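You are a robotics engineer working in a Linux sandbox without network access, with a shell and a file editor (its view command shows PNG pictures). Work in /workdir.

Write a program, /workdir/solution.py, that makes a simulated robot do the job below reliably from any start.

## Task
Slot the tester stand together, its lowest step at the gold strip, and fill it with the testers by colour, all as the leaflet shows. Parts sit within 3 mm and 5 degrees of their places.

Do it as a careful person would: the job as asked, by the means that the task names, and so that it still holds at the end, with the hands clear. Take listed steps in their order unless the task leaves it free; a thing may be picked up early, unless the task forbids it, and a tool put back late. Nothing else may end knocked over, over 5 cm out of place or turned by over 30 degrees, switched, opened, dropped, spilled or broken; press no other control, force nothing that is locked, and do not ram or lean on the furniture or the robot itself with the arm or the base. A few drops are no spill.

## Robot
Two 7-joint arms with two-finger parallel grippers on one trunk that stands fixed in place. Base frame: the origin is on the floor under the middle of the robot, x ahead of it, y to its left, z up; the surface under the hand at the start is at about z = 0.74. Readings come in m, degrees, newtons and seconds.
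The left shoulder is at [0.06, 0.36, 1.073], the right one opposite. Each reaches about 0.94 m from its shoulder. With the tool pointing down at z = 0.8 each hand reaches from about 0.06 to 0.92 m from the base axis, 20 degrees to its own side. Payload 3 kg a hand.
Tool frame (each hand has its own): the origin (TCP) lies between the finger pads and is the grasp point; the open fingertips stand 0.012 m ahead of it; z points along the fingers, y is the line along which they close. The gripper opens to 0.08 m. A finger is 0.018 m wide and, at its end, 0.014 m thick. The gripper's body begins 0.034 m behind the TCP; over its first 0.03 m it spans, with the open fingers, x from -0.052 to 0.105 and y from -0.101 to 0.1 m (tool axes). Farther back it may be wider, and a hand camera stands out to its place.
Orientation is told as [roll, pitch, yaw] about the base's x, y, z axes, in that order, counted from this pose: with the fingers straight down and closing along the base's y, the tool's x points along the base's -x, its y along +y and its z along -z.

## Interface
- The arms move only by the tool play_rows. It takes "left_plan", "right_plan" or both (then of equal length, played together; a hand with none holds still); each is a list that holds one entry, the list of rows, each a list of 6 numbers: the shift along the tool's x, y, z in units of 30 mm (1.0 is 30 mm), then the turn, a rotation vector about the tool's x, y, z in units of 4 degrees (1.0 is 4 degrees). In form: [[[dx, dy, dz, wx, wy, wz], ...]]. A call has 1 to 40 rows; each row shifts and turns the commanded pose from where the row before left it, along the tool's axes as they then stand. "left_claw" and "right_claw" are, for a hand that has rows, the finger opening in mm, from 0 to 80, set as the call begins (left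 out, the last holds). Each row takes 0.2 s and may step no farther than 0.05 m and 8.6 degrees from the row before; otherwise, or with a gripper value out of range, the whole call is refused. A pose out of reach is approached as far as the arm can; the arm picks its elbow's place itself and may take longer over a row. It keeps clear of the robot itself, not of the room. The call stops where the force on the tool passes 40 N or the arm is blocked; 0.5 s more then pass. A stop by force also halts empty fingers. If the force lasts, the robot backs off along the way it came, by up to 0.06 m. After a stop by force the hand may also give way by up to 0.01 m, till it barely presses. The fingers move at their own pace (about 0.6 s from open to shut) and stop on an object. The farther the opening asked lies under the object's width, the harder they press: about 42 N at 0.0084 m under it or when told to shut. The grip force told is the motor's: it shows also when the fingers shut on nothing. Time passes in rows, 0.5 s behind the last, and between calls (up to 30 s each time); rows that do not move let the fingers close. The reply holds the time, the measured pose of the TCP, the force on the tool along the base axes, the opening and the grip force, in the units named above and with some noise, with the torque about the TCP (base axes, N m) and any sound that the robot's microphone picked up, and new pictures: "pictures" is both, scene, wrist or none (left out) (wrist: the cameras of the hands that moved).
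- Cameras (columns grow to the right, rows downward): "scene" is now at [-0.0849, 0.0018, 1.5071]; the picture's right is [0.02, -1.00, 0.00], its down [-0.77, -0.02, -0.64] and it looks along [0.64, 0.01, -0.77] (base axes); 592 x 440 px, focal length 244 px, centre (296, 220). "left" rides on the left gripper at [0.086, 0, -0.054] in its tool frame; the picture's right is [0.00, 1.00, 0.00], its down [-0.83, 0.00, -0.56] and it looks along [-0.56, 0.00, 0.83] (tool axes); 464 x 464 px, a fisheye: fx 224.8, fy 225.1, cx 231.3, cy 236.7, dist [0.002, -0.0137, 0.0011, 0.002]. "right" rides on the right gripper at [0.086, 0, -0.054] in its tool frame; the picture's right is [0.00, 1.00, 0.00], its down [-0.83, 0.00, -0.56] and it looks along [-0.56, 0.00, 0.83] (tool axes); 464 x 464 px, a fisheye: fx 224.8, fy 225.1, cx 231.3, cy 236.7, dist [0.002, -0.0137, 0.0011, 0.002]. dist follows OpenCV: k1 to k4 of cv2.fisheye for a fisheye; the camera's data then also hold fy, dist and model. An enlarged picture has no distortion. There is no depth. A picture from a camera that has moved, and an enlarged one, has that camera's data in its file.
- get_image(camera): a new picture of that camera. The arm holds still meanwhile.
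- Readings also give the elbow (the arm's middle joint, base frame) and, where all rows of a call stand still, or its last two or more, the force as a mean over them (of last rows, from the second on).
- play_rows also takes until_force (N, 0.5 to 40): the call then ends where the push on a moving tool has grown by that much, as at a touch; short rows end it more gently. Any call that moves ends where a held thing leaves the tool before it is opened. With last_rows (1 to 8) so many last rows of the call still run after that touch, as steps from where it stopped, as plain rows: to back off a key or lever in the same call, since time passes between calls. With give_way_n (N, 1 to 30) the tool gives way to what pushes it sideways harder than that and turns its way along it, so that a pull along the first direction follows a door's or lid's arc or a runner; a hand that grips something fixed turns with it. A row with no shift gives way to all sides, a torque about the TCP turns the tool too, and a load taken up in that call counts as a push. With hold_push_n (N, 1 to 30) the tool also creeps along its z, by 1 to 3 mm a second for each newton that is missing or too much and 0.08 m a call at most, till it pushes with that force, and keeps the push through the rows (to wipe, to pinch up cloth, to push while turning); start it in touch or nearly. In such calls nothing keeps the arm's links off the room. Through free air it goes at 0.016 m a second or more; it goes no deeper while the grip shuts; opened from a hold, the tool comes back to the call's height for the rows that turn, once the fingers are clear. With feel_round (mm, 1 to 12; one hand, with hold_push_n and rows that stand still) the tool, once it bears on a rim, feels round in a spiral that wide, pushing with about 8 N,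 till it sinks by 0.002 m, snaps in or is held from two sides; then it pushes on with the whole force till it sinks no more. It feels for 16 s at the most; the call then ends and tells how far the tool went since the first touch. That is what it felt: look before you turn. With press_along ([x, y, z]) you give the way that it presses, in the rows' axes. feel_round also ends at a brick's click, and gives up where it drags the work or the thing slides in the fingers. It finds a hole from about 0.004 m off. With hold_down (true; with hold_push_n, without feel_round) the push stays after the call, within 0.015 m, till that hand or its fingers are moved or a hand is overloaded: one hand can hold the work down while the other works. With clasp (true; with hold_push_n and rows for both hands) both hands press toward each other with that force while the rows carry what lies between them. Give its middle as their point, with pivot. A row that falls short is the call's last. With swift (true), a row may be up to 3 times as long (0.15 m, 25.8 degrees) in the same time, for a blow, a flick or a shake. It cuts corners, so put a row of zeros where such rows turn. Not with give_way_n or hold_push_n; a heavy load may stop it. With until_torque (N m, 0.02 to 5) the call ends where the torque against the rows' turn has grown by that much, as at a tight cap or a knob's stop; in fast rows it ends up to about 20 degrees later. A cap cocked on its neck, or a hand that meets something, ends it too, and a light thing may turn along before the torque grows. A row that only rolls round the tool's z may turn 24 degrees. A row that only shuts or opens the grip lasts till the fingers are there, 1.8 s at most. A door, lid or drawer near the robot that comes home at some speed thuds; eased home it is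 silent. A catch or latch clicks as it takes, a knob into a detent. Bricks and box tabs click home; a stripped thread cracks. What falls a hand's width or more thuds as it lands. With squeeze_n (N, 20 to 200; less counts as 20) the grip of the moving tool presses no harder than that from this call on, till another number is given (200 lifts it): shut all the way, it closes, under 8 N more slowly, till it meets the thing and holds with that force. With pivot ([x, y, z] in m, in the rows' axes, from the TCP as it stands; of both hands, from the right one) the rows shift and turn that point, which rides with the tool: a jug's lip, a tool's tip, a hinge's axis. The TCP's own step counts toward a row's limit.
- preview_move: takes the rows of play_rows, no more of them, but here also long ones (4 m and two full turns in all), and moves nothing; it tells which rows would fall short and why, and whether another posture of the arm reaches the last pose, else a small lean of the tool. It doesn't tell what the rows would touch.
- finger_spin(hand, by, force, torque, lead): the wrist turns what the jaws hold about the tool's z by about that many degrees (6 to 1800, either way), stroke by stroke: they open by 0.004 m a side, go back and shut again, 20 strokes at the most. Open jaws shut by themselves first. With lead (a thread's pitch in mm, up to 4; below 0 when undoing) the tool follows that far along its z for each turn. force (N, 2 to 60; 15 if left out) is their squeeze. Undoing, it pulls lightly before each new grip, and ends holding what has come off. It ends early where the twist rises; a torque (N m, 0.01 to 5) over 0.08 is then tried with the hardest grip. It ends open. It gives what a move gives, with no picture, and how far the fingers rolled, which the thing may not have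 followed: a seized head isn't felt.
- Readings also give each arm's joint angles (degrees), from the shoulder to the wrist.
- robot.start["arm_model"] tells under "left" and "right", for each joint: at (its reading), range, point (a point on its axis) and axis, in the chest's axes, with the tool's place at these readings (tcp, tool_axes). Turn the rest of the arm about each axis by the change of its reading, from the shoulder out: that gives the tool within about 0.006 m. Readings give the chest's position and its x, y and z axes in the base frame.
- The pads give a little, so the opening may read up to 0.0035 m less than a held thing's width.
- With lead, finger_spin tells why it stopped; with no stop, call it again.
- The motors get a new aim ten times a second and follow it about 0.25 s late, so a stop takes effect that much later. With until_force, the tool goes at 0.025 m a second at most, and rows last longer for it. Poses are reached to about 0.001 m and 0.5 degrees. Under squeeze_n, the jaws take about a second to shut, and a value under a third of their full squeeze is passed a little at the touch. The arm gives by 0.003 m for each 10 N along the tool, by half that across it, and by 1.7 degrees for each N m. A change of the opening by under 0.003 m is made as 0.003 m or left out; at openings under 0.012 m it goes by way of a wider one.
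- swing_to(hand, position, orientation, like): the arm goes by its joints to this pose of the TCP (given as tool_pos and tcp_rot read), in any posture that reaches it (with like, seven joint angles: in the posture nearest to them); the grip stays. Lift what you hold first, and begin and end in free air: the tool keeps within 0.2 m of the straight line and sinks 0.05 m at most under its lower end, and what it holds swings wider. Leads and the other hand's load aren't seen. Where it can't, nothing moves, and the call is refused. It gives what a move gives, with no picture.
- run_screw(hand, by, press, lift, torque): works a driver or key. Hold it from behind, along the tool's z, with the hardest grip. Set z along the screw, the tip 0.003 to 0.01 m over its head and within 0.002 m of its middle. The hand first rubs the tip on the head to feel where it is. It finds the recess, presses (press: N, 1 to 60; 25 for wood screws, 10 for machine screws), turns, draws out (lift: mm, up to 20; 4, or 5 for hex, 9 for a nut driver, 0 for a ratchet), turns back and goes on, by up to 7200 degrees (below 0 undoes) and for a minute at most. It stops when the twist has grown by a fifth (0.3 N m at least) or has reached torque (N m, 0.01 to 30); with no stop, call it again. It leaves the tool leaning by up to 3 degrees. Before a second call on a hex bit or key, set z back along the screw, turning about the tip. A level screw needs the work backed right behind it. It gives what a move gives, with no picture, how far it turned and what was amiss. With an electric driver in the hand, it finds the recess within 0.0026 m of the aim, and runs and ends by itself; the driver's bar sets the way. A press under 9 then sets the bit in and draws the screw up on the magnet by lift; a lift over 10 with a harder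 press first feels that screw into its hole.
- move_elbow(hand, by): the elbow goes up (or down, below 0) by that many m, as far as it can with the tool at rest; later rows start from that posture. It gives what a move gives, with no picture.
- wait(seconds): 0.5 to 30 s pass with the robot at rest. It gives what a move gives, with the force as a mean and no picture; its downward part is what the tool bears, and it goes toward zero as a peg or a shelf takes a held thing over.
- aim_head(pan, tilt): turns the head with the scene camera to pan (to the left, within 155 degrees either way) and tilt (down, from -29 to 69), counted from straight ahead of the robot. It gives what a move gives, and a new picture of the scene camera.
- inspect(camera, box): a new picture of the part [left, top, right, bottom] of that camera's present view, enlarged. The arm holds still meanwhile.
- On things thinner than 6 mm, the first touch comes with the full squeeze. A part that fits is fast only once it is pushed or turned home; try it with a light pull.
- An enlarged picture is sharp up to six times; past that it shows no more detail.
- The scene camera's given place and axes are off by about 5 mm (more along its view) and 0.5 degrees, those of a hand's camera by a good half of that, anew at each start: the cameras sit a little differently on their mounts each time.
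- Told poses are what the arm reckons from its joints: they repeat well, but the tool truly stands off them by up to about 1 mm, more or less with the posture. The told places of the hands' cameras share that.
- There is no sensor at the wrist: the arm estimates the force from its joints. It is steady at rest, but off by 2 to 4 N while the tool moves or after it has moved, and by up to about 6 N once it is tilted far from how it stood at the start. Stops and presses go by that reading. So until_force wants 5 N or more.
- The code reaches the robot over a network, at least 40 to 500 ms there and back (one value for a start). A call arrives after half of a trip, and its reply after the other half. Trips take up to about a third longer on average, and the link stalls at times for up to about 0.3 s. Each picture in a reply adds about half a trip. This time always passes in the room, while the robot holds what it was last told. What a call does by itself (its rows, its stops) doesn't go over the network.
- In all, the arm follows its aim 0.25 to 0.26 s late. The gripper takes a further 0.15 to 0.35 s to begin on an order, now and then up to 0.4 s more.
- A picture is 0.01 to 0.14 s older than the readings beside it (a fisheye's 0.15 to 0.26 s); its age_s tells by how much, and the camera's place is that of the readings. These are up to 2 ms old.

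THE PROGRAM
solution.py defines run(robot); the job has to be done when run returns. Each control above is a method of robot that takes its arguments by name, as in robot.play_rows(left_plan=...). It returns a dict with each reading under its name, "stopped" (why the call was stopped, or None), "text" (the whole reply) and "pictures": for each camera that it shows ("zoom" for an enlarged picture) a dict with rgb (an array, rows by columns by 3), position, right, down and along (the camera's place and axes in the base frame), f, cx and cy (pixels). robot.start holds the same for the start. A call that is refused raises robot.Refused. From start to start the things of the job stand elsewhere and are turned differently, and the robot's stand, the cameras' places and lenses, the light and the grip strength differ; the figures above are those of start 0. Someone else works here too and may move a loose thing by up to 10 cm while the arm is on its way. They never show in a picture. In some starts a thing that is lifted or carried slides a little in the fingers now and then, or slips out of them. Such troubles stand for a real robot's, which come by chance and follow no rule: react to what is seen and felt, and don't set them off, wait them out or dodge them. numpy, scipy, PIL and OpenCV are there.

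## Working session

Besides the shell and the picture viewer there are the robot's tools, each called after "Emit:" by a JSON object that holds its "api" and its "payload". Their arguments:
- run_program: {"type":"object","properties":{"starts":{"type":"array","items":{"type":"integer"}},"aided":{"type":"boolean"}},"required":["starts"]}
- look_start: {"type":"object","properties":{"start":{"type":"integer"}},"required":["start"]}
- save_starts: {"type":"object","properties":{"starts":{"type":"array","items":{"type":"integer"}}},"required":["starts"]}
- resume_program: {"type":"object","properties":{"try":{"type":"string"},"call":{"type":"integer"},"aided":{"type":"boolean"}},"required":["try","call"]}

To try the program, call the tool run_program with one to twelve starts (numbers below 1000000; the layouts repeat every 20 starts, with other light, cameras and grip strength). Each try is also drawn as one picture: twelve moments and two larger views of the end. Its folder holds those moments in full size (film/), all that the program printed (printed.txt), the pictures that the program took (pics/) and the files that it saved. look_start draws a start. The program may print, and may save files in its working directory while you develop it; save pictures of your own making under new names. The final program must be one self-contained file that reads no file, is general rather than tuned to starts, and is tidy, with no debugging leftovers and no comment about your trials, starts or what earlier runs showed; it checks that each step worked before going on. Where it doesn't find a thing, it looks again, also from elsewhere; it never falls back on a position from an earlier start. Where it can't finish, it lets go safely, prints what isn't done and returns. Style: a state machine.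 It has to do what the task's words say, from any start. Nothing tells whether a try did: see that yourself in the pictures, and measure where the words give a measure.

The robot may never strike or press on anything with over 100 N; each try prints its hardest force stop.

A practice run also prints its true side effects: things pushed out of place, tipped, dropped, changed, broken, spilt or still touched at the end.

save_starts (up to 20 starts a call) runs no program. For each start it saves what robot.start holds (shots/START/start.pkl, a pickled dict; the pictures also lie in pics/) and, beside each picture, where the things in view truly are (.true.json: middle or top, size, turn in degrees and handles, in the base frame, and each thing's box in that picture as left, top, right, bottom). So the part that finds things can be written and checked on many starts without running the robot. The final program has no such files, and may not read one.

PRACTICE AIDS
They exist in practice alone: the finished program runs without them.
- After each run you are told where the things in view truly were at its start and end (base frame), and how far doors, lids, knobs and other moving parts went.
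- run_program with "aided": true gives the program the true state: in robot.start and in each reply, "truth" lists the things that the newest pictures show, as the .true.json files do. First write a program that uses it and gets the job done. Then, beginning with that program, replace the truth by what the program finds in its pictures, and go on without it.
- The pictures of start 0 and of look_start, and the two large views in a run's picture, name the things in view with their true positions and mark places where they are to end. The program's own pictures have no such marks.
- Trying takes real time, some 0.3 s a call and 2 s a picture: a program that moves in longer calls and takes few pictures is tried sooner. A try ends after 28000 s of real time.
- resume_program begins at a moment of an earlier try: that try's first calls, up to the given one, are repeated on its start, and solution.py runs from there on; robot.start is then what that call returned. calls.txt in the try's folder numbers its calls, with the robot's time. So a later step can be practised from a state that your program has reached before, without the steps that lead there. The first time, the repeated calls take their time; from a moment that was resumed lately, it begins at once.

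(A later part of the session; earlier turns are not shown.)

```bash
cd /workdir; cat src/20_vision.py src/25_finding.py
```

```text
# ---------------------------------------------------------------------------------------------------
# Pictures
# ---------------------------------------------------------------------------------------------------

TABLE_RGB = np.array([116, 140, 165], np.float32) / 255
# Hue, saturation and brightness of each material, once a picture is balanced on the table's blue.
COLOURS = {
    "table": (210, 0.30, 0.60), "shade": (212, 0.30, 0.38), "wood": (39, 0.40, 0.68), "walnut": (23, 0.37, 0.32),
    "rack": (31, 0.48, 0.42), "sign": (110, 0.18, 0.20), "white": (60, 0.04, 0.80), "grey": (60, 0.04, 0.50),
    "yellow": (45, 0.69, 0.72), "green": (112, 0.32, 0.58), "pink": (340, 0.29, 0.72), "purple": (264, 0.44, 0.52),
    "teal": (178, 0.55, 0.52), "black": (220, 0.06, 0.21), "brown": (17, 0.52, 0.33), "red": (2, 0.63, 0.50),
    "orange": (28, 0.70, 0.72), "blue": (228, 0.55, 0.48),
}


def sample(image, pixels):
    """The image's values at an array of pixels with three axes; 0 outside."""
    pixels = np.clip(pixels, -1e4, 1e4).astype(np.float32)
    return cv2.remap(image, pixels[..., 0], pixels[..., 1], cv2.INTER_LINEAR)


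class View:
    """A picture, with the pose of its camera and the solids of the hand that carries it."""

    def __init__(self, picture, correction=np.eye(4), hand=()):
        self.rgb = np.asarray(picture["rgb"], np.float32) / 255
        axes = np.array([picture["right"], picture["down"], picture["along"]], float).T
        self.told = frame(np.array(picture["position"]) * 1000, Rotation.from_matrix(axes).as_matrix())
        self.pose = self.told @ correction
        self.focal = np.array([picture["f"], picture.get("fy", picture["f"])], float)
        self.centre = np.array([picture["cx"], picture["cy"]], float)
        self.distortion = picture["dist"] if picture.get("model") == "fisheye" else None
        self.size = np.array(self.rgb.shape[1::-1])
        self.hand = list(hand)

    @property
    def eye(self):
        return self.pose[:3, 3]

    def project(self, points):
        """Pixels of points that are given in the camera's axes."""
        if self.distortion is None:
            return self.centre + self.focal * points[..., :2] / np.maximum(points[..., 2:], 1e-3)
        radius = np.maximum(np.hypot(points[..., 0], points[..., 1]), 1e-9)
        angle = np.minimum(np.arctan2(radius, points[..., 2]), 1.5)
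        bent = angle * (1 + sum(k * angle ** (2 * i + 2) for i, k in enumerate(self.distortion)))
        return self.centre + self.focal * points[..., :2] * (bent / radius)[..., None]

    def pixels(self, points):
        return self.project(apply(inverse(self.pose), points))

    def contains(self, pixels, margin=3):
        inside = ((pixels > margin) & (pixels < self.size - 1 - margin)).all(-1)
        if self.distortion is not None:
            inside &= np.linalg.norm(pixels - self.centre, axis=-1) < self.size[0] / 2 + 14 - margin
        return inside

    def shows(self, points, blockers):
        """Which of the points are in sight."""
        seen = sample(self.free, self.pixels(points)[None])[0] > 0.99
        for solid in blockers:
            seen &= ~solid.hides(self.eye, points + unit(self.eye - points), grow=-0.2)
        return seen

    def share(self, materials):
        return sum(self.materials[name] for name in materials) * self.free

    @cached_property
    def free(self):
        """1 where the picture shows the room, 0 where it shows the hand or nothing."""
        mask = self.contains(grid(*map(np.arange, self.size)), 0).reshape(self.size).T.astype(np.uint8).copy()
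        for solid in self.hand:
            points = solid.skin(8)
            for piece in np.array_split(points[np.argsort(self.pixels(points)[:, 0])], 1 + len(points) // 150):
                cv2.fillConvexPoly(mask, cv2.convexHull(self.pixels(piece).round().astype(np.int32)), 0)
        return cv2.erode(mask, np.ones((7, 7), np.uint8)).astype(np.float32)

    @cached_property
    def gradient(self):
        """The change of each colour along x and y, as a share of the brightness round about."""
        smooth, level = (cv2.GaussianBlur(self.rgb, (0, 0), blur) for blur in (0.8, 6))
        return [cv2.Sobel(smooth, cv2.CV_32F, dx, 1 - dx, scale=1 / 8) / (level + 0.12) for dx in (1, 0)]

    @cached_property
    def balanced(self):
        """The picture scaled so that the table has its own blue."""
        pixels = self.pixels(grid(np.arange(300, 800, 8), np.arange(-550, 550, 8), [TABLE_Z]))[None]
        seen = sample(self.rgb, pixels)[sample(self.free, pixels) > 0.99]
        blueness = (seen[:, 2] - seen[:, 0]) / (seen.sum(1) + 0.1)
        if len(seen) < 30:
            return self.rgb
        table = seen[blueness > np.percentile(blueness, 90) - 0.045]
        return cv2.GaussianBlur(self.rgb, (0, 0), 0.6) * TABLE_RGB / np.median(table, 0)

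    @cached_property
    def materials(self):
        """For each material, how likely each pixel shows it."""
        hue, saturation, brightness = cv2.split(cv2.cvtColor(self.balanced.astype(np.float32), cv2.COLOR_RGB2HSV))
        hue, brightness = np.radians(hue), np.log(brightness + 0.04)
        likely = {}
        for name, (h, s, v) in COLOURS.items():
            off_hue = 2 * saturation * s * (1 - np.cos(hue - np.float32(np.radians(h)))) / 0.055 ** 2
            off_rest = ((saturation - s) / (0.05 + 0.1 * s)) ** 2 + ((brightness - np.float32(np.log(v + 0.04))) / 0.24) ** 2
            likely[name] = (1 + (off_hue + off_rest) / 8) ** -5
        total = sum(likely.values()) + 0.002
        return {name: (value / total).astype(np.float32) for name, value in likely.items()}


# ---------------------------------------------------------------------------------------------------
# Measuring things, by their edges
# ---------------------------------------------------------------------------------------------------

@dataclass
class Fit:
    pose: np.ndarray
    quality: float  # the share of the expected edges that the pictures show
    count: int      # how many edge samples were expected

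    def beats(self, other):
        """Whether this fit is clearly the better one."""
        return self.quality > other.quality + 0.1 and self.quality * self.count > 1.15 * other.quality * other.count


def edge_profiles(view, pixels, normals, reach):
    """The strength (0 to 1) of edges found across each expected edge, and their exact offsets."""
    offsets = np.arange(-reach - 1, reach + 2)
    line = pixels[:, None] + offsets[:, None] * normals[:, None]
    tangents = normals[:, ::-1] * (1, -1)
    gx, gy = (sum(sample(part, line + along * tangents[:, None]) for along in (-1.5, 0, 1.5)) / 3 for part in view.gradient)
    across, along = (np.linalg.norm(gx * way[:, :1, None] + gy * way[:, 1:, None], axis=-1) for way in (normals, tangents))
    before, here, after = across[:, :-2], across[:, 1:-1], across[:, 2:]
    clean = np.maximum(here - 1.5 * along[:, 1:-1], 0) ** 2
    strength = clean / (clean + 0.025 ** 2) * (here > before) * (here >= after) * view.contains(line[:, 1:-1])
    return strength, offsets[1:-1] + 0.5 * (after - before) / np.maximum(2 * here - before - after, 1e-9)


def gather_edges(shape, views, placing, guess, spread, blockers):
    """For the shape's edges in sight: how they move with each unknown, and the edges found near them."""
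    found = []
    for view in views:
        to_camera = placing(guess, view)
        points, tangents = shape.edges(inverse(to_camera)[:3, 3])
        pixels = view.project(apply(to_camera, points))
        ways = view.project(apply(to_camera, points + 0.1 * tangents)) - pixels
        lengths = np.linalg.norm(ways, axis=1)
        seen = view.contains(pixels) & (lengths * np.linalg.norm(apply(to_camera, points), axis=1) > 0.02 * view.focal[0])
        in_room = apply(view.pose @ to_camera, points)
        for solid in list(blockers) + view.hand:
            seen &= ~solid.hides(view.eye, in_room + 1.0 * unit(view.eye - in_room), grow=-0.2)
        if seen.any():
            points, pixels, normals = points[seen], pixels[seen], unit(ways[seen, ::-1] * (1, -1))
            slopes = [((view.project(apply(placing(guess + 0.01 * step, view), points)) - pixels) * normals).sum(1) * 100
                      for step in np.eye(len(guess))]
            found.append((view, pixels, normals, np.array(slopes).T))
    if not found:
        return None
    slopes = np.concatenate([item[3] for item in found])
    reach = int(np.clip(2.2 * np.percentile(np.linalg.norm(slopes * spread, axis=1), 85), 5, 60))
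    profiles = [edge_profiles(view, pixels, normals, reach) for view, pixels, normals, _ in found]
    return slopes, np.concatenate([p[0] for p in profiles]), np.concatenate([p[1] for p in profiles])


def best_jump(slopes, strength, spread, guess, prior):
    """The change of the unknowns that lays most expected edges on found ones, by narrowing random trials."""
    random = np.random.default_rng(0)
    chosen = random.permutation(len(slopes))[:450]
    slopes, strength, reach = slopes[chosen], strength[chosen].astype(np.float32), strength.shape[1] // 2
    width = max(1.0, 0.2 * np.median(np.linalg.norm(slopes * spread, axis=1)))
    seeds, scatter = np.zeros((1, len(spread))), spread
    for _ in range(5):
        trials = seeds[random.integers(len(seeds), size=2500)] + random.normal(size=(2500, len(spread))) * scatter
        trials = np.concatenate([seeds, trials])
        padded = np.pad(strength, ((0, 0), (int(3 * width) + 2,) * 2))
        near = np.max([np.roll(padded, k, 1) * np.exp(-0.5 * (k / width) ** 2)
                       for k in range(-int(2.5 * width), int(2.5 * width) + 1)], 0)
        columns = np.clip((trials @ slopes.T + reach + int(3 * width) + 2.5).astype(int), 0, near.shape[1] - 1)
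        scores = near[np.arange(len(slopes)), columns].mean(1) - 0.002 * (((guess + trials) / prior) ** 2).sum(1)
        seeds = trials[np.argsort(-scores)[:25]]
        scatter, width = scatter * 0.45, max(0.9, width * 0.7)
    return seeds[0]


def fit_edges(shape, views, placing, prior, blockers=(), jumps=2):
    """Fit unknowns, expected near 0 within prior, where placing(unknowns, view) puts the shape in a camera."""
    prior = np.maximum(np.array(prior, float), 1e-4)
    guess = np.zeros(len(prior))
    for share in [1, 0.4, 0.4][:jumps] + [0, 0]:
        edges = gather_edges(shape, views, placing, guess, prior * share, blockers)
        if edges is None or len(edges[0]) < 12:
            return guess, 0.0, 0
        slopes, strength, offsets = edges
        change = best_jump(slopes, strength, prior * share, guess, prior) if share else np.zeros(len(prior))
        for width in (1.5, 1.0, 0.8, 0.7, 0.7):
            misses = offsets - (slopes @ change)[:, None]
            match = strength * np.exp(-0.5 * (misses / width) ** 2)
            weights, misses = match.max(1), misses[np.arange(len(match)), match.argmax(1)]
            weighted = slopes.T * weights * min(1, 400 / len(weights))  # samples along an edge err alike
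            change += np.linalg.solve(weighted @ slopes + np.diag(prior ** -2.0),
                                      weighted @ misses - (guess + change) / prior ** 2)
        guess, matched = guess + change, (np.abs(misses) < 1.0) & (weights > 0.15)
    telling = slopes[:, :2] ** 2 + 1e-9  # a shape that is off along one way still matches the edges that run that way
    return guess, float(min(matched.mean(), 0.2 + (matched @ telling / telling.sum(0)).min())), len(matched)


def fit_pose(shape, views, pose, prior, blockers=(), pivot=np.eye(4), jumps=2):
    """Measure a thing expected at pose; prior tells how far it may be off along and about the pivot's axes."""
    def placed(change):
        return pose @ pivot @ nudge(change) @ inverse(pivot)

    change, quality, count = fit_edges(shape, views, lambda change, view: inverse(view.pose) @ placed(change),
                                       prior, blockers, jumps)
    return Fit(placed(change), quality, count)


def fit_camera(shots, plinth, camera_prior, play, blockers):
    """Correct a camera by its shots of the plinth, each a list of views from one place; the plinth may be off by play.

    Sets the views right, and gives the camera's correction and the plinth's fit.
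    """
    def placing(change, view):
        return inverse(view.told @ nudge(change[:6])) @ plinth @ nudge(change[6:])

    def misses(change):
        return np.r_[np.ravel([apply(placing(change, shot[0]), corners) - there for shot, there in zip(shots, seen)]),
                     change / prior]

    prior = np.array([*camera_prior, play, play, 0.5, 1e-3, 1e-3, play / 4])
    corners, views = slab(-135, 135, -112, 112, 0, 200), sum(shots, [])
    seen = [apply(inverse(shot[0].pose) @ fit_pose(PLINTH, shot, plinth, (10, 10, 5, 0.4, 0.4, 1.5), blockers, jumps=3).pose,
                  corners) for shot in shots]
    rough = least_squares(misses, np.zeros(12), x_scale=prior).x
    fine, quality, count = fit_edges(PLINTH, views, lambda change, view: placing(rough + change, view), prior, blockers, jumps=0)
    change = rough + fine
    for view in views:
        view.pose = view.told @ nudge(change[:6])
    return nudge(change[:6]), Fit(plinth @ nudge(change[6:] * (1, 1, 0, 0, 0, 1)), quality, count)

# ---------------------------------------------------------------------------------------------------
# Finding things, by colour first
# ---------------------------------------------------------------------------------------------------

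TABLE_AREA = (150, 1000, -700, 750)
CELL = 4.0


@dataclass
class Looks:
    """How a thing shows on the table: patches of (materials, weight, points) that count for or against it."""
    shape: Shape
    rest: np.ndarray  # the shape's pose over its spot on the table
    yaws: range
    patches: list

    def __post_init__(self):
        self.patches = [(names.split(), weight, np.array(points, float)) for names, weight, points in self.patches]

    def matches(self, view, area, count):
        """The spots within the area where the patches suit a picture best."""
        rim = int(max(np.hypot(*points[:, :2].T).max() for _, _, points in self.patches) / CELL) + 2
        xs, ys = (np.arange(low - rim * CELL, high + rim * CELL, CELL) for low, high in (area[:2], area[2:]))
        rows, columns = len(xs) - 2 * rim, len(ys) - 2 * rim
        scores = np.zeros((len(self.yaws), rows, columns), np.float32)
        for materials, weight, points in self.patches:
            for z in np.unique(points[:, 2]):
                pixels = view.pixels(grid(xs, ys, [TABLE_Z + z])).reshape(len(xs), len(ys), 2)
                layer = sample(view.share(materials), pixels) * np.float32(weight / len(points))
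                for score, yaw in zip(scores, self.yaws):
                    for i, j in (apply(turn(z=yaw), points[points[:, 2] == z])[:, :2] / CELL).round().astype(int) + rim:
                        score += layer[i:i + rows, j:j + columns]
        best, best_yaw = scores.max(0), scores.argmax(0)
        for _ in range(count):
            i, j = np.unravel_index(best.argmax(), best.shape)
            if best[i, j] > 0.2:
                yield shift(xs[i + rim], ys[j + rim], TABLE_Z) @ turn(z=self.yaws[best_yaw[i, j]])
            cv2.circle(best, (int(j), int(i)), int(30 / CELL), -1, -1)

    def score(self, views, spot, blockers):
        """How well the patches suit all the pictures, leaving out what is hidden."""
        total = 0.0
        for materials, weight, points in self.patches:
            points = apply(spot, points)
            shares = np.concatenate([sample(view.share(materials), view.pixels(points)[None])[0][view.shows(points, blockers)]
                                     for view in views])
            total += weight * shares.sum() / max(len(shares), 0.5 * len(points))
        return total

    def find(self, views, blockers, area=TABLE_AREA, count=3):
        """All likely places, the best first, as (merit, pose); none of them overlaps a blocker."""
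        spots, found = [spot for view in views for spot in self.matches(view, area, count)], []
        scored = sorted(((self.score(views, spot, blockers), spot) for spot in spots), key=lambda item: -item[0])
        for score, spot in scored:
            skin = apply(spot @ self.rest, self.shape.skin)
            known = any(np.linalg.norm((spot @ self.rest - pose)[:3, 3]) < 20 for _, pose in found)
            if score > 0.25 and not known and np.mean(clearance(skin[:, None], blockers) < 1) < 0.15:
                fit = fit_pose(self.shape, views, spot @ self.rest, (5, 5, 0, 0, 0, 2.5 * (len(self.yaws) > 1)), blockers,
                               pivot=inverse(self.rest))
                found.append((score * fit.quality, fit.pose))
        return sorted(found, key=lambda item: -item[0])


def border(x, y, z):
    points = slab(-x, x, -y, y, z)
    return points[(np.abs(points[:, :2]) > (x - 1, y - 1)).any(1)]


def rings(radius, heights, count=6):
    return [(*point, z) for z in heights for point in circle(radius, count)]


def shelf_looks(shape):
    rails = np.r_[slab(-120, 120, -22, -22, 12, 16), slab(-120, 120, 22, 22, 12, 16), slab(-100, 100, 0, 0, 12)]
    return Looks(shape, np.eye(4), range(-90, 90, 4), [("wood yellow", 1, rails), ("wood yellow", -0.7, border(134, 36, 12))])


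def tester_looks(shape, materials):
    if shape is POT:
        inside, around = rings(13, (20, 40)) + rings(5, (40,)), rings(34, (20, 40), 10)
    else:
        inside, around = rings(7, (8, 48)) + rings(2, (76, 83)), rings(27, (8, 48, 83), 8)
    return Looks(shape, np.eye(4), range(1), [(materials, 1.2, inside), (materials, -1, around)])


def loaded_rack():
    shape = Shape().add(RACK, np.eye(4))
    for part, slot in RACK_SLOTS:
        shape.add(part, slot)
    return shape


PLINTH_LOOKS = Looks(PLINTH, shift(z=26), range(-180, 180, 5), [
    ("walnut brown", 0.7, slab(-125, 125, -85, 102, 26, 30)), ("walnut brown", -0.6, border(150, 127, 26)),
    ("yellow wood orange", 0.4, slab(-80, 80, -105, -105, 26))])
RACK_LOOKS = Looks(loaded_rack(), shift(z=20), range(-180, 180, 5), [
    ("sign black", 0.6, grid(range(-115, 116, 23), [-75], [35, 60, 108])),
    ("rack wood walnut", 0.5, slab(-125, 125, -50, 85, 20, 30)), ("table shade", -0.5, border(127, 87, 20)),
    ("sign black", -0.6, grid([-140, 140], [-75], [35, 60, 108]))])
LEAFLET_LOOKS = Looks(LEAFLET, np.eye(4), range(-30, 31, 5), [
    ("white grey", 0.6, apply(LEAFLET_FACE, np.r_[grid([0], range(-200, 201, 25), [8]), grid([0], [-205, 205], [30, 60, 90])])),
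    ("white grey", -0.6, slab(-14, -14, -200, 200, 0)), ("table shade", 0.2, grid([-10, 10, 30], [-235, 235], [0])),
    ("table shade", -1, apply(LEAFLET_FACE, grid([0], range(-200, 201, 40), [30, 90]))),
    ("walnut brown wood rack sign", 0.5, apply(LEAFLET_FACE, grid([0], range(-180, -39, 20), [45, 60, 75])))])


def shelf_kind(views, pose):
    """The shelf whose pockets suit the pictures best."""
    def quality(pockets, radius):
        rims = Shape()
        for x in pockets:
            rims.rim(circle(radius, 32, (x, 0)), 12)
        return fit_pose(rims, views, pose, (1, 1, 0, 0, 0, 0), jumps=0).quality

    return POT_SHELF if quality(POT_POCKETS, 21) > quality(BOTTLE_POCKETS, 14.85) else BOTTLE_SHELF


def table_outline(views):
    """The convex outline of what the pictures show of the table's top."""
    xs, ys = np.arange(*TABLE_AREA[:2], CELL), np.arange(*TABLE_AREA[2:], CELL)
    points = grid(xs, ys, [TABLE_Z]).reshape(len(xs), len(ys), 3)
    blue = np.max([sample(view.share(["table", "shade"]), view.pixels(points)) for view in views], 0) > 0.6
    wide = cv2.morphologyEx(blue.astype(np.uint8), cv2.MORPH_OPEN, np.ones((9, 9), np.uint8))
    return cv2.convexHull(points[wide > 0][:, :2].astype(np.float32))
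```

```bash
cd /workdir; cat src/30_kinematics.py src/40_arms.py
```

```text
# ---------------------------------------------------------------------------------------------------
# The hand and the arm as geometry
# ---------------------------------------------------------------------------------------------------

DOWN = turn(y=180)  # the tool with its fingers straight down, closing along y, its camera toward -x
PALM = [box(-18, 18, -101, 101, -105, -34), box(-52, -18, -17, 17, -81, -45)]
CAMERA_AND_WRIST = [box(75, 110, -13, 13, -81, -47), box(18, 85, -13, 13, -102, -72), cylinder(90, -150, -108)]


def fingers(opening):
    return [box(-9, 9, side * opening / 2, side * (opening / 2 + thickness), *span)
            for side in (-1, 1) for thickness, span in ((14.5, (-12, 12)), (21, (-22, -12)), (26, (-34, -22)))]


@cache
def hand_skin(opening):
    return np.concatenate([solid.skin(7) for solid in fingers(opening)] + [solid.skin(12) for solid in PALM + CAMERA_AND_WRIST])


def tool_pose(position, yaw=0.0, lean=0.0):
    """The tool pointing down, turned by yaw, with the hand leaning toward its camera's side."""
    return shift(*position) @ turn(z=yaw) @ turn(y=-lean) @ DOWN


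class Chain:
    """An arm's joints; works on many postures at once."""
    LIMB_RADIUS = 68

    def __init__(self, model, chest):
        self.rest = np.array(model["at"], float)
        self.axes = unit(model["axis"]) @ chest[:3, :3].T
        self.points = apply(chest, np.array(model["point"]) * 1000)
        self.low, self.high = np.array(model["range"], float).T
        axes = Rotation.from_matrix(np.array(model["tool_axes"]).T).as_matrix()
        self.tool = chest @ frame(np.array(model["tcp"]) * 1000, axes)
        self.shoulder = self.points[0]

    def forward(self, joints):
        """The tool's poses, and each joint's axis and point."""
        pose = np.tile(np.eye(4), (len(joints), 1, 1))
        axes, points = [], []
        for axis, point, angle in zip(self.axes, self.points, np.radians(joints - self.rest).T):
            axes.append(pose[:, :3, :3] @ axis)
            points.append(pose[:, :3, :3] @ point + pose[:, :3, 3])
            step = np.tile(np.eye(4), (len(joints), 1, 1))
            step[:, :3, :3] = Rotation.from_rotvec(angle[:, None] * axis).as_matrix()
            step[:, :3, 3] = point - step[:, :3, :3] @ point
            pose = pose @ step
        return pose @ self.tool, np.stack(axes, 1), np.stack(points, 1)

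    def limbs(self, joints):
        """The middles of balls that fill the forearm and the wrist."""
        _, _, points = self.forward(joints)
        return points[:, 3, None] + (points[:, 4] - points[:, 3])[:, None] * np.linspace(0, 1, 7)[:, None]

    def first_guess(self, poses):
        """Elbow-up postures that face the poses, with the last joint turned to suit them."""
        offset = poses[:, :3, 3] - 200 * poses[:, :3, 2] - self.shoulder
        joints = np.tile([0.0, 25, 0, 95, 0, 60, 0], (len(poses), 1))
        joints[:, 0] = np.degrees(np.arctan2(offset[:, 1], offset[:, 0])) * np.sign(self.axes[0, 2])
        tools, axes, _ = self.forward(joints)
        across = np.cross(tools[:, :3, 1], poses[:, :3, 1])
        roll = np.degrees(np.arctan2((across * axes[:, 6]).sum(1), (tools[:, :3, 1] * poses[:, :3, 1]).sum(1)))
        middle = (self.low[6] + self.high[6]) / 2
        joints[:, 6] = (roll - middle + 180) % 360 - 180 + middle
        return joints

    def solve(self, poses, guess=None):
        """Postures for the poses, and for each the room (degrees) left to the joints' ends; below 0 if out of reach."""
        poses = np.asarray(poses)
        joints = self.first_guess(poses) if guess is None else np.array(np.broadcast_to(guess, (len(poses), 7)))
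        low = np.maximum(self.low, [-180, -180, -180, 30, -180, -180, -360])
        for step in range(30):
            tools, axes, points = self.forward(joints)
            twist = Rotation.from_matrix(poses[:, :3, :3] @ tools[:, :3, :3].transpose(0, 2, 1)).as_rotvec()
            error = np.c_[(poses[:, :3, 3] - tools[:, :3, 3]) / 300, twist]
            jacobian = np.concatenate([np.cross(axes, tools[:, None, :3, 3] - points) / 300, axes], 2)
            solver = jacobian @ np.linalg.inv(jacobian.transpose(0, 2, 1) @ jacobian + 0.002 * np.eye(6))
            crowding = np.maximum(low + 25 - joints, 0) - np.maximum(joints + 25 - self.high, 0)
            wish = np.radians(0.8 * crowding - joints * [0, 0, 0.25, 0, 0.05, 0, 0])[..., None] * (step < 24)
            change = wish + solver @ (error[..., None] - jacobian.transpose(0, 2, 1) @ wish)
            joints += np.clip(np.degrees(change[..., 0]), -20, 20)
        room = np.minimum(joints - low, self.high - joints).min(1)
        return joints, np.where(np.abs(error).max(1) < 0.003, room, -99.0)

# ---------------------------------------------------------------------------------------------------
# Driving the robot
# ---------------------------------------------------------------------------------------------------

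class Stopped(Exception):
    """A move that should have been free met something, or lost what it carried."""


class Link:
    """The robot's controls, and its latest readings."""

    def __init__(self, robot):
        self.robot, self.reply = robot, robot.start

    def call(self, control, **arguments):
        self.reply = getattr(self.robot, control)(**arguments)
        return self.reply

    def close_up(self, points):
        """The part of the scene picture that shows the points, enlarged."""
        whole = View(self.reply["pictures"]["scene"])
        pixels = np.clip(whole.pixels(points), 0, whole.size)
        frame_box = [int(value) for value in (*pixels.min(0), *pixels.max(0))]
        return self.robot.inspect(camera="scene", box=frame_box)["pictures"]["zoom"]


class Arm:
    """One arm: its readings, its moves, its camera and what it holds."""

    def __init__(self, link, side):
        start = link.robot.start
        chest = frame(np.array(start["chest position"]) * 1000, np.array(start["chest axes"]).T)
        self.link, self.side = link, side
        self.chain = Chain(start["arm_model"][side], chest)
        self.aim = self.pose
        self.camera_correction = np.eye(4)

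    def reading(self, name):
        return np.array(self.link.reply[f"{self.side}_{name}"], float)

    @property
    def pose(self):
        axes = Rotation.from_euler("xyz", self.reading("tcp_rot"), degrees=True).as_matrix()
        return frame(self.reading("tool_pos") * 1000, axes) @ DOWN

    @property
    def joints(self):
        return self.reading("joint angles")

    @property
    def gap(self):
        return float(self.reading("finger_gap")) * 1000

    def play(self, rows, opening=None, **options):
        """Play rows of changes in mm and degrees; tells whether they ran to their end."""
        if opening is not None:
            options[f"{self.side}_claw"] = float(opening)
        rows = (np.array(rows) / (30, 30, 30, 4, 4, 4)).tolist()
        return not self.link.call("play_rows", **{f"{self.side}_plan": [rows]}, **options)["stopped"]

    def glide(self, *poses, step=45, rest=0, **options):
        """Go through the poses in straight lines; with until_force, tells whether the tool met nothing."""
        rows, here = [], self.aim
        for pose in poses:
            change = change_of(inverse(here) @ pose)
            count = int(max(np.linalg.norm(change[:3]) / step, np.linalg.norm(change[3:]) / 8)) + 1
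            stations = [nudge(change * k / count) for k in range(count + 1)]
            rows += [change_of(inverse(a) @ b) for a, b in zip(stations, stations[1:])]
            here = pose
        rows += [np.zeros(6)] * rest
        through = all(self.play(rows[k:k + 40], **options) for k in range(0, len(rows), 40))
        self.note_arrival(here)
        if not through and "until_force" not in options:
            raise Stopped(self.link.reply["stopped"])
        return through

    def set_fingers(self, opening):
        self.play([np.zeros(6)], opening)

    def feel_for_pocket(self):
        """Push down lightly and feel round till the held thing sinks in."""
        self.play([np.zeros(6)] * 3, hold_push_n=10, feel_round=3, press_along=(-self.aim[2, :3]).tolist())
        self.aim = self.pose

    def drag(self, way, push):
        """Press the fingertips on what they touch, and draw it along the way (x, y) in short steps."""
        goal = self.pose[:2, 3] + way
        for _ in range(int(np.linalg.norm(way) / 8) + 12):
            force, left = self.reading("contact_force")[2], goal - self.pose[:2, 3]
            if np.linalg.norm(left) < 3:
                break
            along = unit(left) * min(np.linalg.norm(left), 8) * (force > 0.7 * push)
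            step = np.r_[along, np.clip((force - push) / 3.5, -5, 2)]
            self.aim = shift(*step) @ self.aim
            if not self.play([np.r_[step @ self.aim[:3, :3] / 3, 0, 0, 0]] * 3):
                raise Stopped(self.link.reply["stopped"])
        self.glide(raised(self.pose, 3), raised(self.pose, 20), step=6)

    def swing(self, pose, joints):
        """Go by the joints to a pose in free air."""
        angles = Rotation.from_matrix((pose @ inverse(DOWN))[:3, :3]).as_euler("xyz", degrees=True)
        reply = self.link.call("swing_to", hand=self.side, position=(pose[:3, 3] / 1000).tolist(),
                               orientation=angles.tolist(), like=np.array(joints).tolist())
        self.note_arrival(pose)
        if reply["stopped"]:
            raise Stopped(reply["stopped"])

    def note_arrival(self, pose):
        """Rows go on from the pose last commanded, unless the tool was kept from it."""
        miss = change_of(inverse(pose) @ self.pose)
        self.aim = pose if np.linalg.norm(miss[:3]) < 1.5 and np.linalg.norm(miss[3:]) < 0.8 else self.pose

    def look(self, *poses, **options):
        """Go through the poses, come to rest and take a picture."""
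        self.glide(*poses, rest=2, pictures="wrist", **options)
        return View(self.link.reply["pictures"][self.side], self.camera_correction,
                    moved(fingers(self.gap) + PALM, self.pose))
```

```bash
cd /workdir; cat src/50_world.py src/60_planning.py
```

```text
# ---------------------------------------------------------------------------------------------------
# The things of the job, and where they are
# ---------------------------------------------------------------------------------------------------

# The leaflet's steps from the top one down, each from left to right as seen from the gold strip.
LEAFLET_ROWS = (
    ("spray", SPRAY, BOTTLE_POCKETS, ("pink", "purple", "teal", "black")),
    ("dropper", DROPPER, BOTTLE_POCKETS, ("brown", "red", "orange", "blue")),
    ("pot", POT, POT_POCKETS, ("white", "yellow", "green")),
)
TESTER_MATERIALS = {"black": "black sign", "brown": "brown walnut"}
POCKET_FLOOR = 4
MOST_FAILURES = 8  # for one thing


@dataclass
class Grip:
    tool: np.ndarray  # the tool's pose in the thing's frame
    width: float      # the gap between the fingers when they hold it
    opening: float    # the gap while they go round it
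    cost: float = 0.0

    @property
    def release(self):
        return self.width + 8


@dataclass(eq=False)
class Thing:
    name: str
    shape: Shape
    looks: Looks = None
    grips: list = ()
    turns: tuple = (0,)       # turns about its upright axis that leave it the same
    seat: np.ndarray = None   # its place on the plinth
    depth: float = 0.0        # how far it slides down into that place
    supports: tuple = ()      # the things that take it there
    entry: tuple = ()         # poses, counted from the seat, by which it goes in
    parent: object = None     # the plinth, the rack or the arm that bears it; None on the table
    local: np.ndarray = None  # its pose on the parent; None while it is not found
    grasped: np.ndarray = None  # its pose in the fingers when they shut, or after it last slid in them
    failures: int = 0         # steps with it that went wrong
    catches: int = 0          # times that it caught on its way in

    @property
    def pose(self):
        return self.local if self.parent is None else self.parent.pose @ self.local

    @property
    def is_round(self):
        return isinstance(self.shape, Turned)

    def set(self, pose, parent=None):
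        self.parent, self.local = parent, pose if parent is None else inverse(parent.pose) @ pose

    def forget(self):
        self.parent = self.local = None

    def height_over(self, pose, goal):
        """How far the thing at pose stands over the goal, at its worst point."""
        points = np.zeros((1, 3)) if self.is_round else self.shape.skin
        return float((apply(pose, points) - apply(goal, points))[:, 2].max())


def corner_first(along, height, tilt):
    """A cheek tipped over the front corner of its tenon."""
    return shift(along - 80, 0, height - 14) @ turn(y=-tilt) @ shift(80, 0, 14)


def make_parts(plinth):
    """The stand's parts, in the order in which they go on."""
    cheek_grips = [Grip(tool_pose((24, 0, 76), 0, 20), 9, 26), Grip(tool_pose((24, 0, 76), 0, 30), 9, 26, 0.3),
                   Grip(tool_pose((24, 0, 76), 180, -24), 9, 26, 1.0)]
    # The corner dips into the slot and slides up to its end; then the rest of the tenon is sure to fit.
    entry = (corner_first(4, 20, 4), corner_first(4, 8, 4), corner_first(-1.2, 8, 4), corner_first(-1.2, 7, 0))
    cheeks = tuple(Thing(f"{side} cheek", CHEEK, None, cheek_grips, (0,), shift(x, 5) @ turn(z=90), 14, (plinth,), entry)
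                   for side, x in (("left", -CHEEK_X), ("right", CHEEK_X)))
    brace_grips = [Grip(tool_pose((-50, 0, 33), 0, lean), 6, 24, abs(lean) / 50) for lean in (0, 12, -10)]
    brace = Thing("cross brace", BRACE, None, brace_grips, (0, 180), shift(0, 10, 12), 40, cheeks)
    sign_grips = [Grip(tool_pose((-55, 0, 98), 0, 20), 6, 24)]
    sign = Thing("header sign", SIGN, None, sign_grips, (0, 180), shift(0, 92, 99), 36, cheeks)
    shelves = []
    for name, (middle, height) in zip(("pot shelf", "middle shelf", "top shelf"), STEPS):
        shape, webs = (POT_SHELF, (-32, 32)) if name == "pot shelf" else (BOTTLE_SHELF, (0, -50, 50))
        grips = [Grip(tool_pose((x, 0, 16.5), 90), 26.5, 35, abs(x) / 100) for x in webs]
        shelves.append(Thing(name, shape, shelf_looks(shape), grips, (0, 180), shift(0, middle + 5, height), 12, cheeks))
    return [*cheeks, brace, *shelves, sign]


def make_testers(shelves):
    """The testers, in the order in which they go in."""
    testers = []
    for (kind, shape, pockets, colours), shelf in zip(LEAFLET_ROWS, shelves[::-1]):
        height, width = (31, 39.5) if shape is POT else (69.5, 18.5)
        grips = [Grip(tool_pose((0, 0, height), 0, lean), width, width + 13, abs(lean - 20) / 40) for lean in (20, 28, 10, 0)]
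        for x, colour in zip(pockets, colours):
            testers.append(Thing(f"{colour} {kind}", shape, tester_looks(shape, TESTER_MATERIALS.get(colour, colour)), grips,
                                 tuple(range(0, 360, 15)), shelf.seat @ shift(x, 0, POCKET_FLOOR), 12 - POCKET_FLOOR, (shelf,)))
    return testers


class World:
    """What is known of the table, kept up to date from the pictures."""

    def __init__(self):
        self.plinth = Thing("plinth", PLINTH, PLINTH_LOOKS)
        self.rack = Thing("rack", RACK, RACK_LOOKS)
        self.leaflet = Thing("leaflet", LEAFLET, LEAFLET_LOOKS)
        self.parts = make_parts(self.plinth)
        self.cheeks, self.brace, self.shelves, self.sign = self.parts[:2], self.parts[2], self.parts[3:6], self.parts[6]
        self.racked = [*self.cheeks, self.brace, self.sign]
        self.testers = make_testers(self.shelves)
        self.things = [self.plinth, self.rack, self.leaflet] + self.parts + self.testers
        self.table = None  # the outline of the table's top

    def children(self, parent):
        return [thing for thing in self.things if thing.parent is parent and thing.local is not None]

    def missing(self):
        return [thing for thing in self.things if thing.local is None]

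    def unseated(self):
        return [thing for thing in self.parts + self.testers if thing.parent is not self.plinth]

    def waiting(self):
        """What is still to be seated, in order; a tester that was given up doesn't hold up the others."""
        return [thing for thing in self.unseated() if not (thing.is_round and thing.failures >= MOST_FAILURES)]

    def held(self):
        return [thing for thing in self.things if isinstance(thing.parent, Arm)]

    def frame_of(self, root):
        """The root with the flat parts that it bears."""
        return [root] + [child for child in self.children(root) if not child.is_round]

    def loose_testers(self):
        return [thing for thing in self.children(None) if thing.is_round]

    def solids(self, without=()):
        return [solid for thing in self.things if thing.local is not None and thing not in without
                for solid in moved(thing.shape.solids, thing.pose)]

    def on_table(self, points, margin):
        return all(cv2.pointPolygonTest(self.table, (float(x), float(y)), True) > margin for x, y, *_ in points)

    def fit_group(self, members, root, views, prior, jumps=2):
        """Measure the pose of root by the edges of members, which are root itself or things that it bears."""
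        shape = Shape()
        for member in members:
            shape.add(member.shape, inverse(root.pose) @ member.pose)
        return fit_pose(shape, views, root.pose, prior, self.solids(members), jumps=jumps)

    def measure(self, thing, views, within=5.0):
        """Measure a thing that stands on the table, with all that it bears."""
        if thing.is_round:
            return fit_pose(thing.shape, views, thing.pose, (within, within, 0, 0, 0, 0), self.solids([thing]))
        return self.fit_group(self.frame_of(thing), thing, views, (within, within, 0, 0, 0, 0.4 * within))

    def measure_seat(self, thing, seat, view):
        """Where a thing's seat is; None if the picture doesn't show the stand."""
        if not self.track(self.plinth, view):
            return None
        members = thing.supports if thing.is_round else self.frame_of(self.plinth)
        fit = self.fit_group(members, self.plinth, [view], (1.2, 1.2, 1.2, 0, 0, 0.3), jumps=1)
        return (fit.pose if fit.quality > 0.4 else self.plinth.pose) @ seat

    def measure_hold(self, thing, view, blockers=()):
        """Measure how a thing sits in the fingers; tells whether the picture shows it there."""
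        arm, best = thing.parent, None
        if arm.gap < 2:
            thing.forget()
            return False
        start, pivot = arm.pose @ thing.grasped, inverse(thing.grasped)
        for slide, twist in ((1.2, 0.5), (5, 5), (10, 14)):
            fit = fit_pose(thing.shape, [view], start, (slide, 1, slide, 0.5, twist, 0.5), blockers, pivot)
            if best is None or fit.beats(best):
                thing.set(fit.pose, arm)
                thing.grasped, best = thing.local if best else thing.grasped, fit
            if best.quality > 0.85:
                break
        return best.quality > 0.3

    def is_seated(self, thing, views):
        """Whether the pictures show a thing down in its seat."""
        seat, blockers = thing.pose, self.solids([thing])
        fit = fit_pose(thing.shape, views, seat, (1.5, 1.5, 3, 1, 1, 1), blockers)
        return fit.quality > 0.45 and thing.height_over(fit.pose, seat) < 5.5

    def find(self, thing, views, area=TABLE_AREA):
        """Look for a thing on the table; tells whether it was found."""
        if thing.looks is None:
            return thing.local is not None
        found = thing.looks.find(views, self.solids([thing] + self.children(thing)), area)
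        if thing in self.shelves:
            found = [(merit, pose) for merit, pose in found if shelf_kind(views, pose) is thing.shape]
        if not found or found[0][0] < 0.3:
            return False
        thing.set(found[0][1])
        if thing is self.rack:
            for part, (_, slot) in zip(self.racked, RACK_SLOTS):
                if part.local is None:
                    part.parent, part.local = thing, slot
        return True

    def track(self, thing, view):
        """Follow a thing that stands on the table in a new picture; tells whether the picture shows it."""
        fit = self.measure(thing, [view])
        if fit.count < 25:
            return False
        blockers = self.solids([thing] + self.children(thing))
        if fit.quality > 0.5 and (not thing.is_round or thing.looks.score([view], fit.pose, blockers) > 0.3):
            thing.set(fit.pose)
            return True
        x, y = thing.pose[:2, 3]
        return self.find(thing, [view], (x - 130, x + 130, y - 130, y + 130))

    def track_around(self, point, view, target):
        """Follow the target and what stands near the point; tells whether the picture shows the target."""
        shown = target is None or self.track(target, view)
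        for thing in self.children(None):
            if thing not in (target, self.leaflet) and np.linalg.norm(thing.pose[:2, 3] - point[:2]) < 200:
                self.track(thing, view)
        return shown

# ---------------------------------------------------------------------------------------------------
# Planning: which arm, which grip, which way
# ---------------------------------------------------------------------------------------------------

LEAST_ROOM = 5.0    # degrees to a joint's end
LEAST_GAP = 3.0     # between the hand and what it must not touch
RULED_OUT = -99.0
HOOK = tool_pose((1.7, 0, -4.7), 0, -35) @ shift(9, 0, -12)  # the open fingertips with their edges in a slot
SEAT_TURNS = {0: 0.0, 12: 0.15, -12: 0.15, 24: 0.4, -24: 0.4}  # a tester goes in with the camera toward the gold strip


def spread(points, poses):
    return points @ poses[:, :3, :3].transpose(0, 2, 1) + poses[:, None, :3, 3]


@dataclass
class Plan:
    """One thing's way: the arm takes it, turned by turn, with the grip, and sets it at the goal."""
    thing: Thing
    arm: Arm
    grip: Grip
    turn: float
    goal: np.ndarray = None  # on the plinth if seating, else in the base frame
    seating: bool = False

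    @property
    def pick(self):
        return self.thing.pose @ turn(z=self.turn) @ self.grip.tool


class Planner:
    def __init__(self, world, arms):
        self.world, self.arms = world, arms

    def room(self, arm, poses):
        """The joints' room at each pose and on the way down to it, and the postures there."""
        poses = np.array(poses)
        joints, room = arm.chain.solve(np.concatenate([poses, raised(poses, 120)]))
        return room.reshape(2, -1).min(0), joints[:len(poses)]

    def rate(self, arm, poses, opening, solids):
        """How well the arm can work at each pose, from 0 to 2; far below 0 where it can't."""
        room, joints = self.room(arm, poses)
        merits, reached = np.full(len(room), RULED_OUT), room > LEAST_ROOM
        if reached.any():
            skins = spread(hand_skin(opening), np.array(poses)[reached])
            gaps = np.minimum(clearance(skins, solids), skins[..., 2].min(1) - TABLE_Z + 12)
            gaps = np.minimum(gaps, clearance(arm.chain.limbs(joints[reached]), solids) - Chain.LIMB_RADIUS)
            merit = np.minimum(room[reached], 30) / 30 + np.minimum(gaps, 15) / 15
            merits[reached] = np.where(gaps > LEAST_GAP, merit, RULED_OUT)
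        return merits

    def seat_goals(self, thing):
        """The poses on the plinth in which a thing may be seated, with their costs."""
        if thing.is_round:
            return [(thing.seat @ turn(z=90 + yaw), cost) for yaw, cost in SEAT_TURNS.items()]
        return [(thing.seat @ turn(z=yaw), yaw / 600) for yaw in thing.turns]

    def plan(self, thing, arms, goals, seating=False, ignoring=()):
        """The best plan that brings a thing to one of the goals, or None."""
        solids = self.world.solids([thing, *ignoring, *self.world.held()])
        base = self.world.plinth.pose if seating else np.eye(4)
        best, best_merit = None, RULED_OUT / 2
        for arm in arms:
            for grip in thing.grips:
                picks = [thing.pose @ turn(z=yaw) @ grip.tool for yaw in thing.turns]
                takes = self.rate(arm, picks, grip.opening, solids) - [angle_between(arm.aim, pick) / 500 for pick in picks]
                puts = np.zeros(1)
                if goals and takes.max() > RULED_OUT / 2:
                    puts = self.rate(arm, [base @ goal @ grip.tool for goal, _ in goals], grip.release, solids)
                    puts -= [cost for _, cost in goals]
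                merit = takes.max() + puts.max() - grip.cost - distance(arm.aim, picks[0]) / 3000
                if merit > best_merit:
                    goal = goals[puts.argmax()][0] if goals else None
                    best, best_merit = Plan(thing, arm, grip, thing.turns[takes.argmax()], goal, seating), merit
        return best

    def plan_seating(self, thing, arms, ignoring=()):
        return self.plan(thing, arms, self.seat_goals(thing), True, ignoring)

    def plan_held(self, thing, goals, seating):
        """The best way to set a thing at one of the goals as it sits in the fingers, or None."""
        arm, grip = thing.parent, thing.grips[0]
        base = self.world.plinth.pose if seating else np.eye(4)
        poses = [base @ goal @ inverse(thing.local) for goal, _ in goals]
        merits = self.rate(arm, poses, grip.release, self.world.solids(self.world.held())) - [cost for _, cost in goals]
        return Plan(thing, arm, grip, 0, goals[merits.argmax()][0], seating) if merits.max() > RULED_OUT / 2 else None

    def is_clear(self, plan):
        return self.rate(plan.arm, [plan.pick], plan.grip.opening, self.world.solids([plan.thing]))[0] > RULED_OUT

    def hand_space(self, plan):
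        """Points on the hand where the plan takes and seats its thing."""
        poses = np.array([plan.pick, self.world.plinth.pose @ plan.goal @ plan.grip.tool])
        return spread(hand_skin(plan.grip.opening), poses).reshape(-1, 3)

    def seating_room(self, thing, arm, bases):
        """The joints' room for seating a thing with the arm, at each pose of the plinth."""
        goals, grips = [goal for goal, _ in self.seat_goals(thing)], thing.grips
        if thing.is_round:
            goals, grips = goals[:1], grips[:1]
        elif thing.local is not None and thing.parent not in self.arms:
            grips = [grip for grip in grips
                     if self.room(arm, [thing.pose @ turn(z=yaw) @ grip.tool for yaw in thing.turns])[0].max() > LEAST_ROOM]
        if not grips:
            return np.full(len(bases), RULED_OUT)
        poses = [base @ goal @ grip.tool for base in bases for goal in goals for grip in grips]
        return self.room(arm, poses)[0].reshape(len(bases), -1).max(1)

    def spare_goals(self, thing, keep_clear=()):
        """Free places from where an arm can seat the thing later, with their costs."""
        world = self.world
        if thing in world.racked:
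            slot = RACK_SLOTS[world.racked.index(thing)][1]
            return [(world.rack.pose @ slot @ turn(z=yaw), 0.0) for yaw in thing.turns]
        solids = world.solids([thing])
        spots = [shift(*spot, TABLE_Z) for spot in grid(np.arange(320, 720, 25), np.arange(-450, 451, 25))]
        footprint = thing.shape.skin[::6] * (1, 1, 0) + (0, 0, 15)
        skins = spread(footprint, np.array(spots))
        gaps = clearance(skins, solids)
        if len(keep_clear):
            gaps = np.minimum(gaps, cKDTree(keep_clear[:, :2]).query(skins[..., :2])[0].min(1))
        takers = [arm for arm in self.arms if self.seating_room(thing, arm, [world.plinth.pose])[0] > LEAST_ROOM] or self.arms
        costs = [min(distance(spot, frame(arm.chain.shoulder)) for arm in takers) for spot in spots]
        costs = np.maximum(np.array(costs) - 700, 0) / 50 - np.minimum(gaps, 70) / 40
        costs += [distance(spot, thing.pose) / 800 for spot in spots]
        best = [i for i in np.argsort(costs) if gaps[i] > 22 and world.on_table(skins[i, ::4], 20)][:40]
        return [(spots[i] @ turn(z=yaw), costs[i]) for i in best for yaw in ((0, 90, 180, 270) if thing.is_round else (0, 180))]

    def plinth_way(self, goal):
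        """Points that the plinth covers on its way to a pose."""
        start = self.world.plinth.pose
        poses = [shift(*(share * (goal - start)[:3, 3])) @ start for share in np.linspace(0, 1, 8)]
        return spread(slab(-135, 135, -112, 112, -14, 15), np.array(poses)).reshape(-1, 3)

    def workplace(self):
        """The nearest pose to which the plinth can be drawn so that all the seats are in reach; None if it is there."""
        world = self.world
        fixed = world.solids([world.plinth, *world.children(world.plinth), *world.testers])
        offsets = sorted(grid(np.arange(-300, 101, 20), np.arange(-160, 161, 20)), key=np.linalg.norm)
        bases = [shift(*offset) @ world.plinth.pose for offset in offsets]
        least = min(12.0, clearance(self.plinth_way(bases[0]), fixed) - 2)
        bases = bases[:1] + [base for base in bases[1:] if world.on_table(apply(base, border(135, 112, 0)[::5]), 5)
                             and clearance(self.plinth_way(base), fixed) > least]
        best, best_room = None, RULED_OUT
        for batch in [bases[:1]] + [bases[k:k + 25] for k in range(1, len(bases), 25)]:
            rooms = np.min([np.max([self.seating_room(thing, arm, batch) for arm in self.arms], 0)
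                            for thing in world.waiting()], 0)
            for base, room in zip(batch, rooms):
                if room > best_room + 1:
                    best, best_room = base, room
                if room > (LEAST_ROOM + 4 if base is bases[0] else LEAST_ROOM + 12):
                    return None if base is bases[0] else base
        return None if best is bases[0] else best

    def plan_drag(self, goal, arms):
        """The arm and the tool's pose on the plinth for drawing it to a pose by one of its slots, or None."""
        plinth = self.world.plinth
        hooks = np.array([shift(x, y) @ turn(z=yaw) @ HOOK for x in (-CHEEK_X, CHEEK_X) for y in (-15, 5, 25) for yaw in (0, 180)])
        solids = self.world.solids([plinth])
        merits = np.array([sum(self.rate(arm, base @ hooks, 80, solids) for base in (plinth.pose, goal)) for arm in arms])
        arm, hook = np.unravel_index(merits.argmax(), merits.shape)
        return (arms[arm], hooks[hook]) if merits.max() > RULED_OUT / 2 else None

    def viewpoint(self, arm, point, yaw, height):
        """A pose within reach from which the hand's camera, turned by yaw from the arm's bearing, sees the point."""
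        way = np.array(point[:2]) - arm.chain.shoulder[:2]
        yaw = np.degrees(np.arctan2(way[1], way[0])) + yaw * (1 if arm.side == "right" else -1)
        spots = [point[:2] - unit(way) * back for back in range(0, 400, 20)]
        poses = [tool_pose((*spot, TABLE_Z + height), yaw, -10) @ shift(x=-25) for spot in spots]
        return poses[int(np.argmax(np.minimum(self.rate(arm, poses, 80, self.world.solids()), 1.4)))]

    def route(self, arm, goal):
        """The lowest clear way over to the goal: the pose to rise to, and the (pose, posture) of each swing."""
        held = self.world.children(arm)
        skin = np.concatenate([hand_skin(round(arm.gap))[::3]] + [apply(thing.local, thing.shape.skin) for thing in held])
        solids = self.world.solids(held)
        for other in self.arms:
            if other is not arm:
                solids += moved(fingers(other.gap) + PALM + CAMERA_AND_WRIST, other.pose)
        shares = np.linspace(0, 1, 25)
        margins = 18 + 17 * np.minimum(1, 5 * np.minimum(shares, 1 - shares))
        for height in range(int(min(arm.aim[2, 3], goal[2, 3])), 1250, 25):
            start, end = (raised(pose, max(0, height - pose[2, 3])) for pose in (arm.aim, goal))
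            first, last = arm.chain.solve([start], arm.joints)[0][0], arm.chain.solve([end])[0][0]
            joints = first + shares[:, None] * (last - first)
            tools = arm.chain.forward(joints)[0]
            skins = spread(skin, tools)
            gaps = np.minimum(clearance(skins, solids), skins[..., 2].min(1) - TABLE_Z)
            gaps = np.minimum(gaps, clearance(arm.chain.limbs(joints), solids) - Chain.LIMB_RADIUS + 10)
            if (gaps > margins).all():
                break
        line = start[:3, 3] + shares[:, None] * (end[:3, 3] - start[:3, 3])
        strays = np.linalg.norm(tools[:, :3, 3] - line, axis=1).max() > 150
        sinks = tools[:, 2, 3].min() < min(start[2, 3], end[2, 3]) - 35
        return start, [(tools[12], joints[12])] * int(strays or sinks) + [(end, last)]
```

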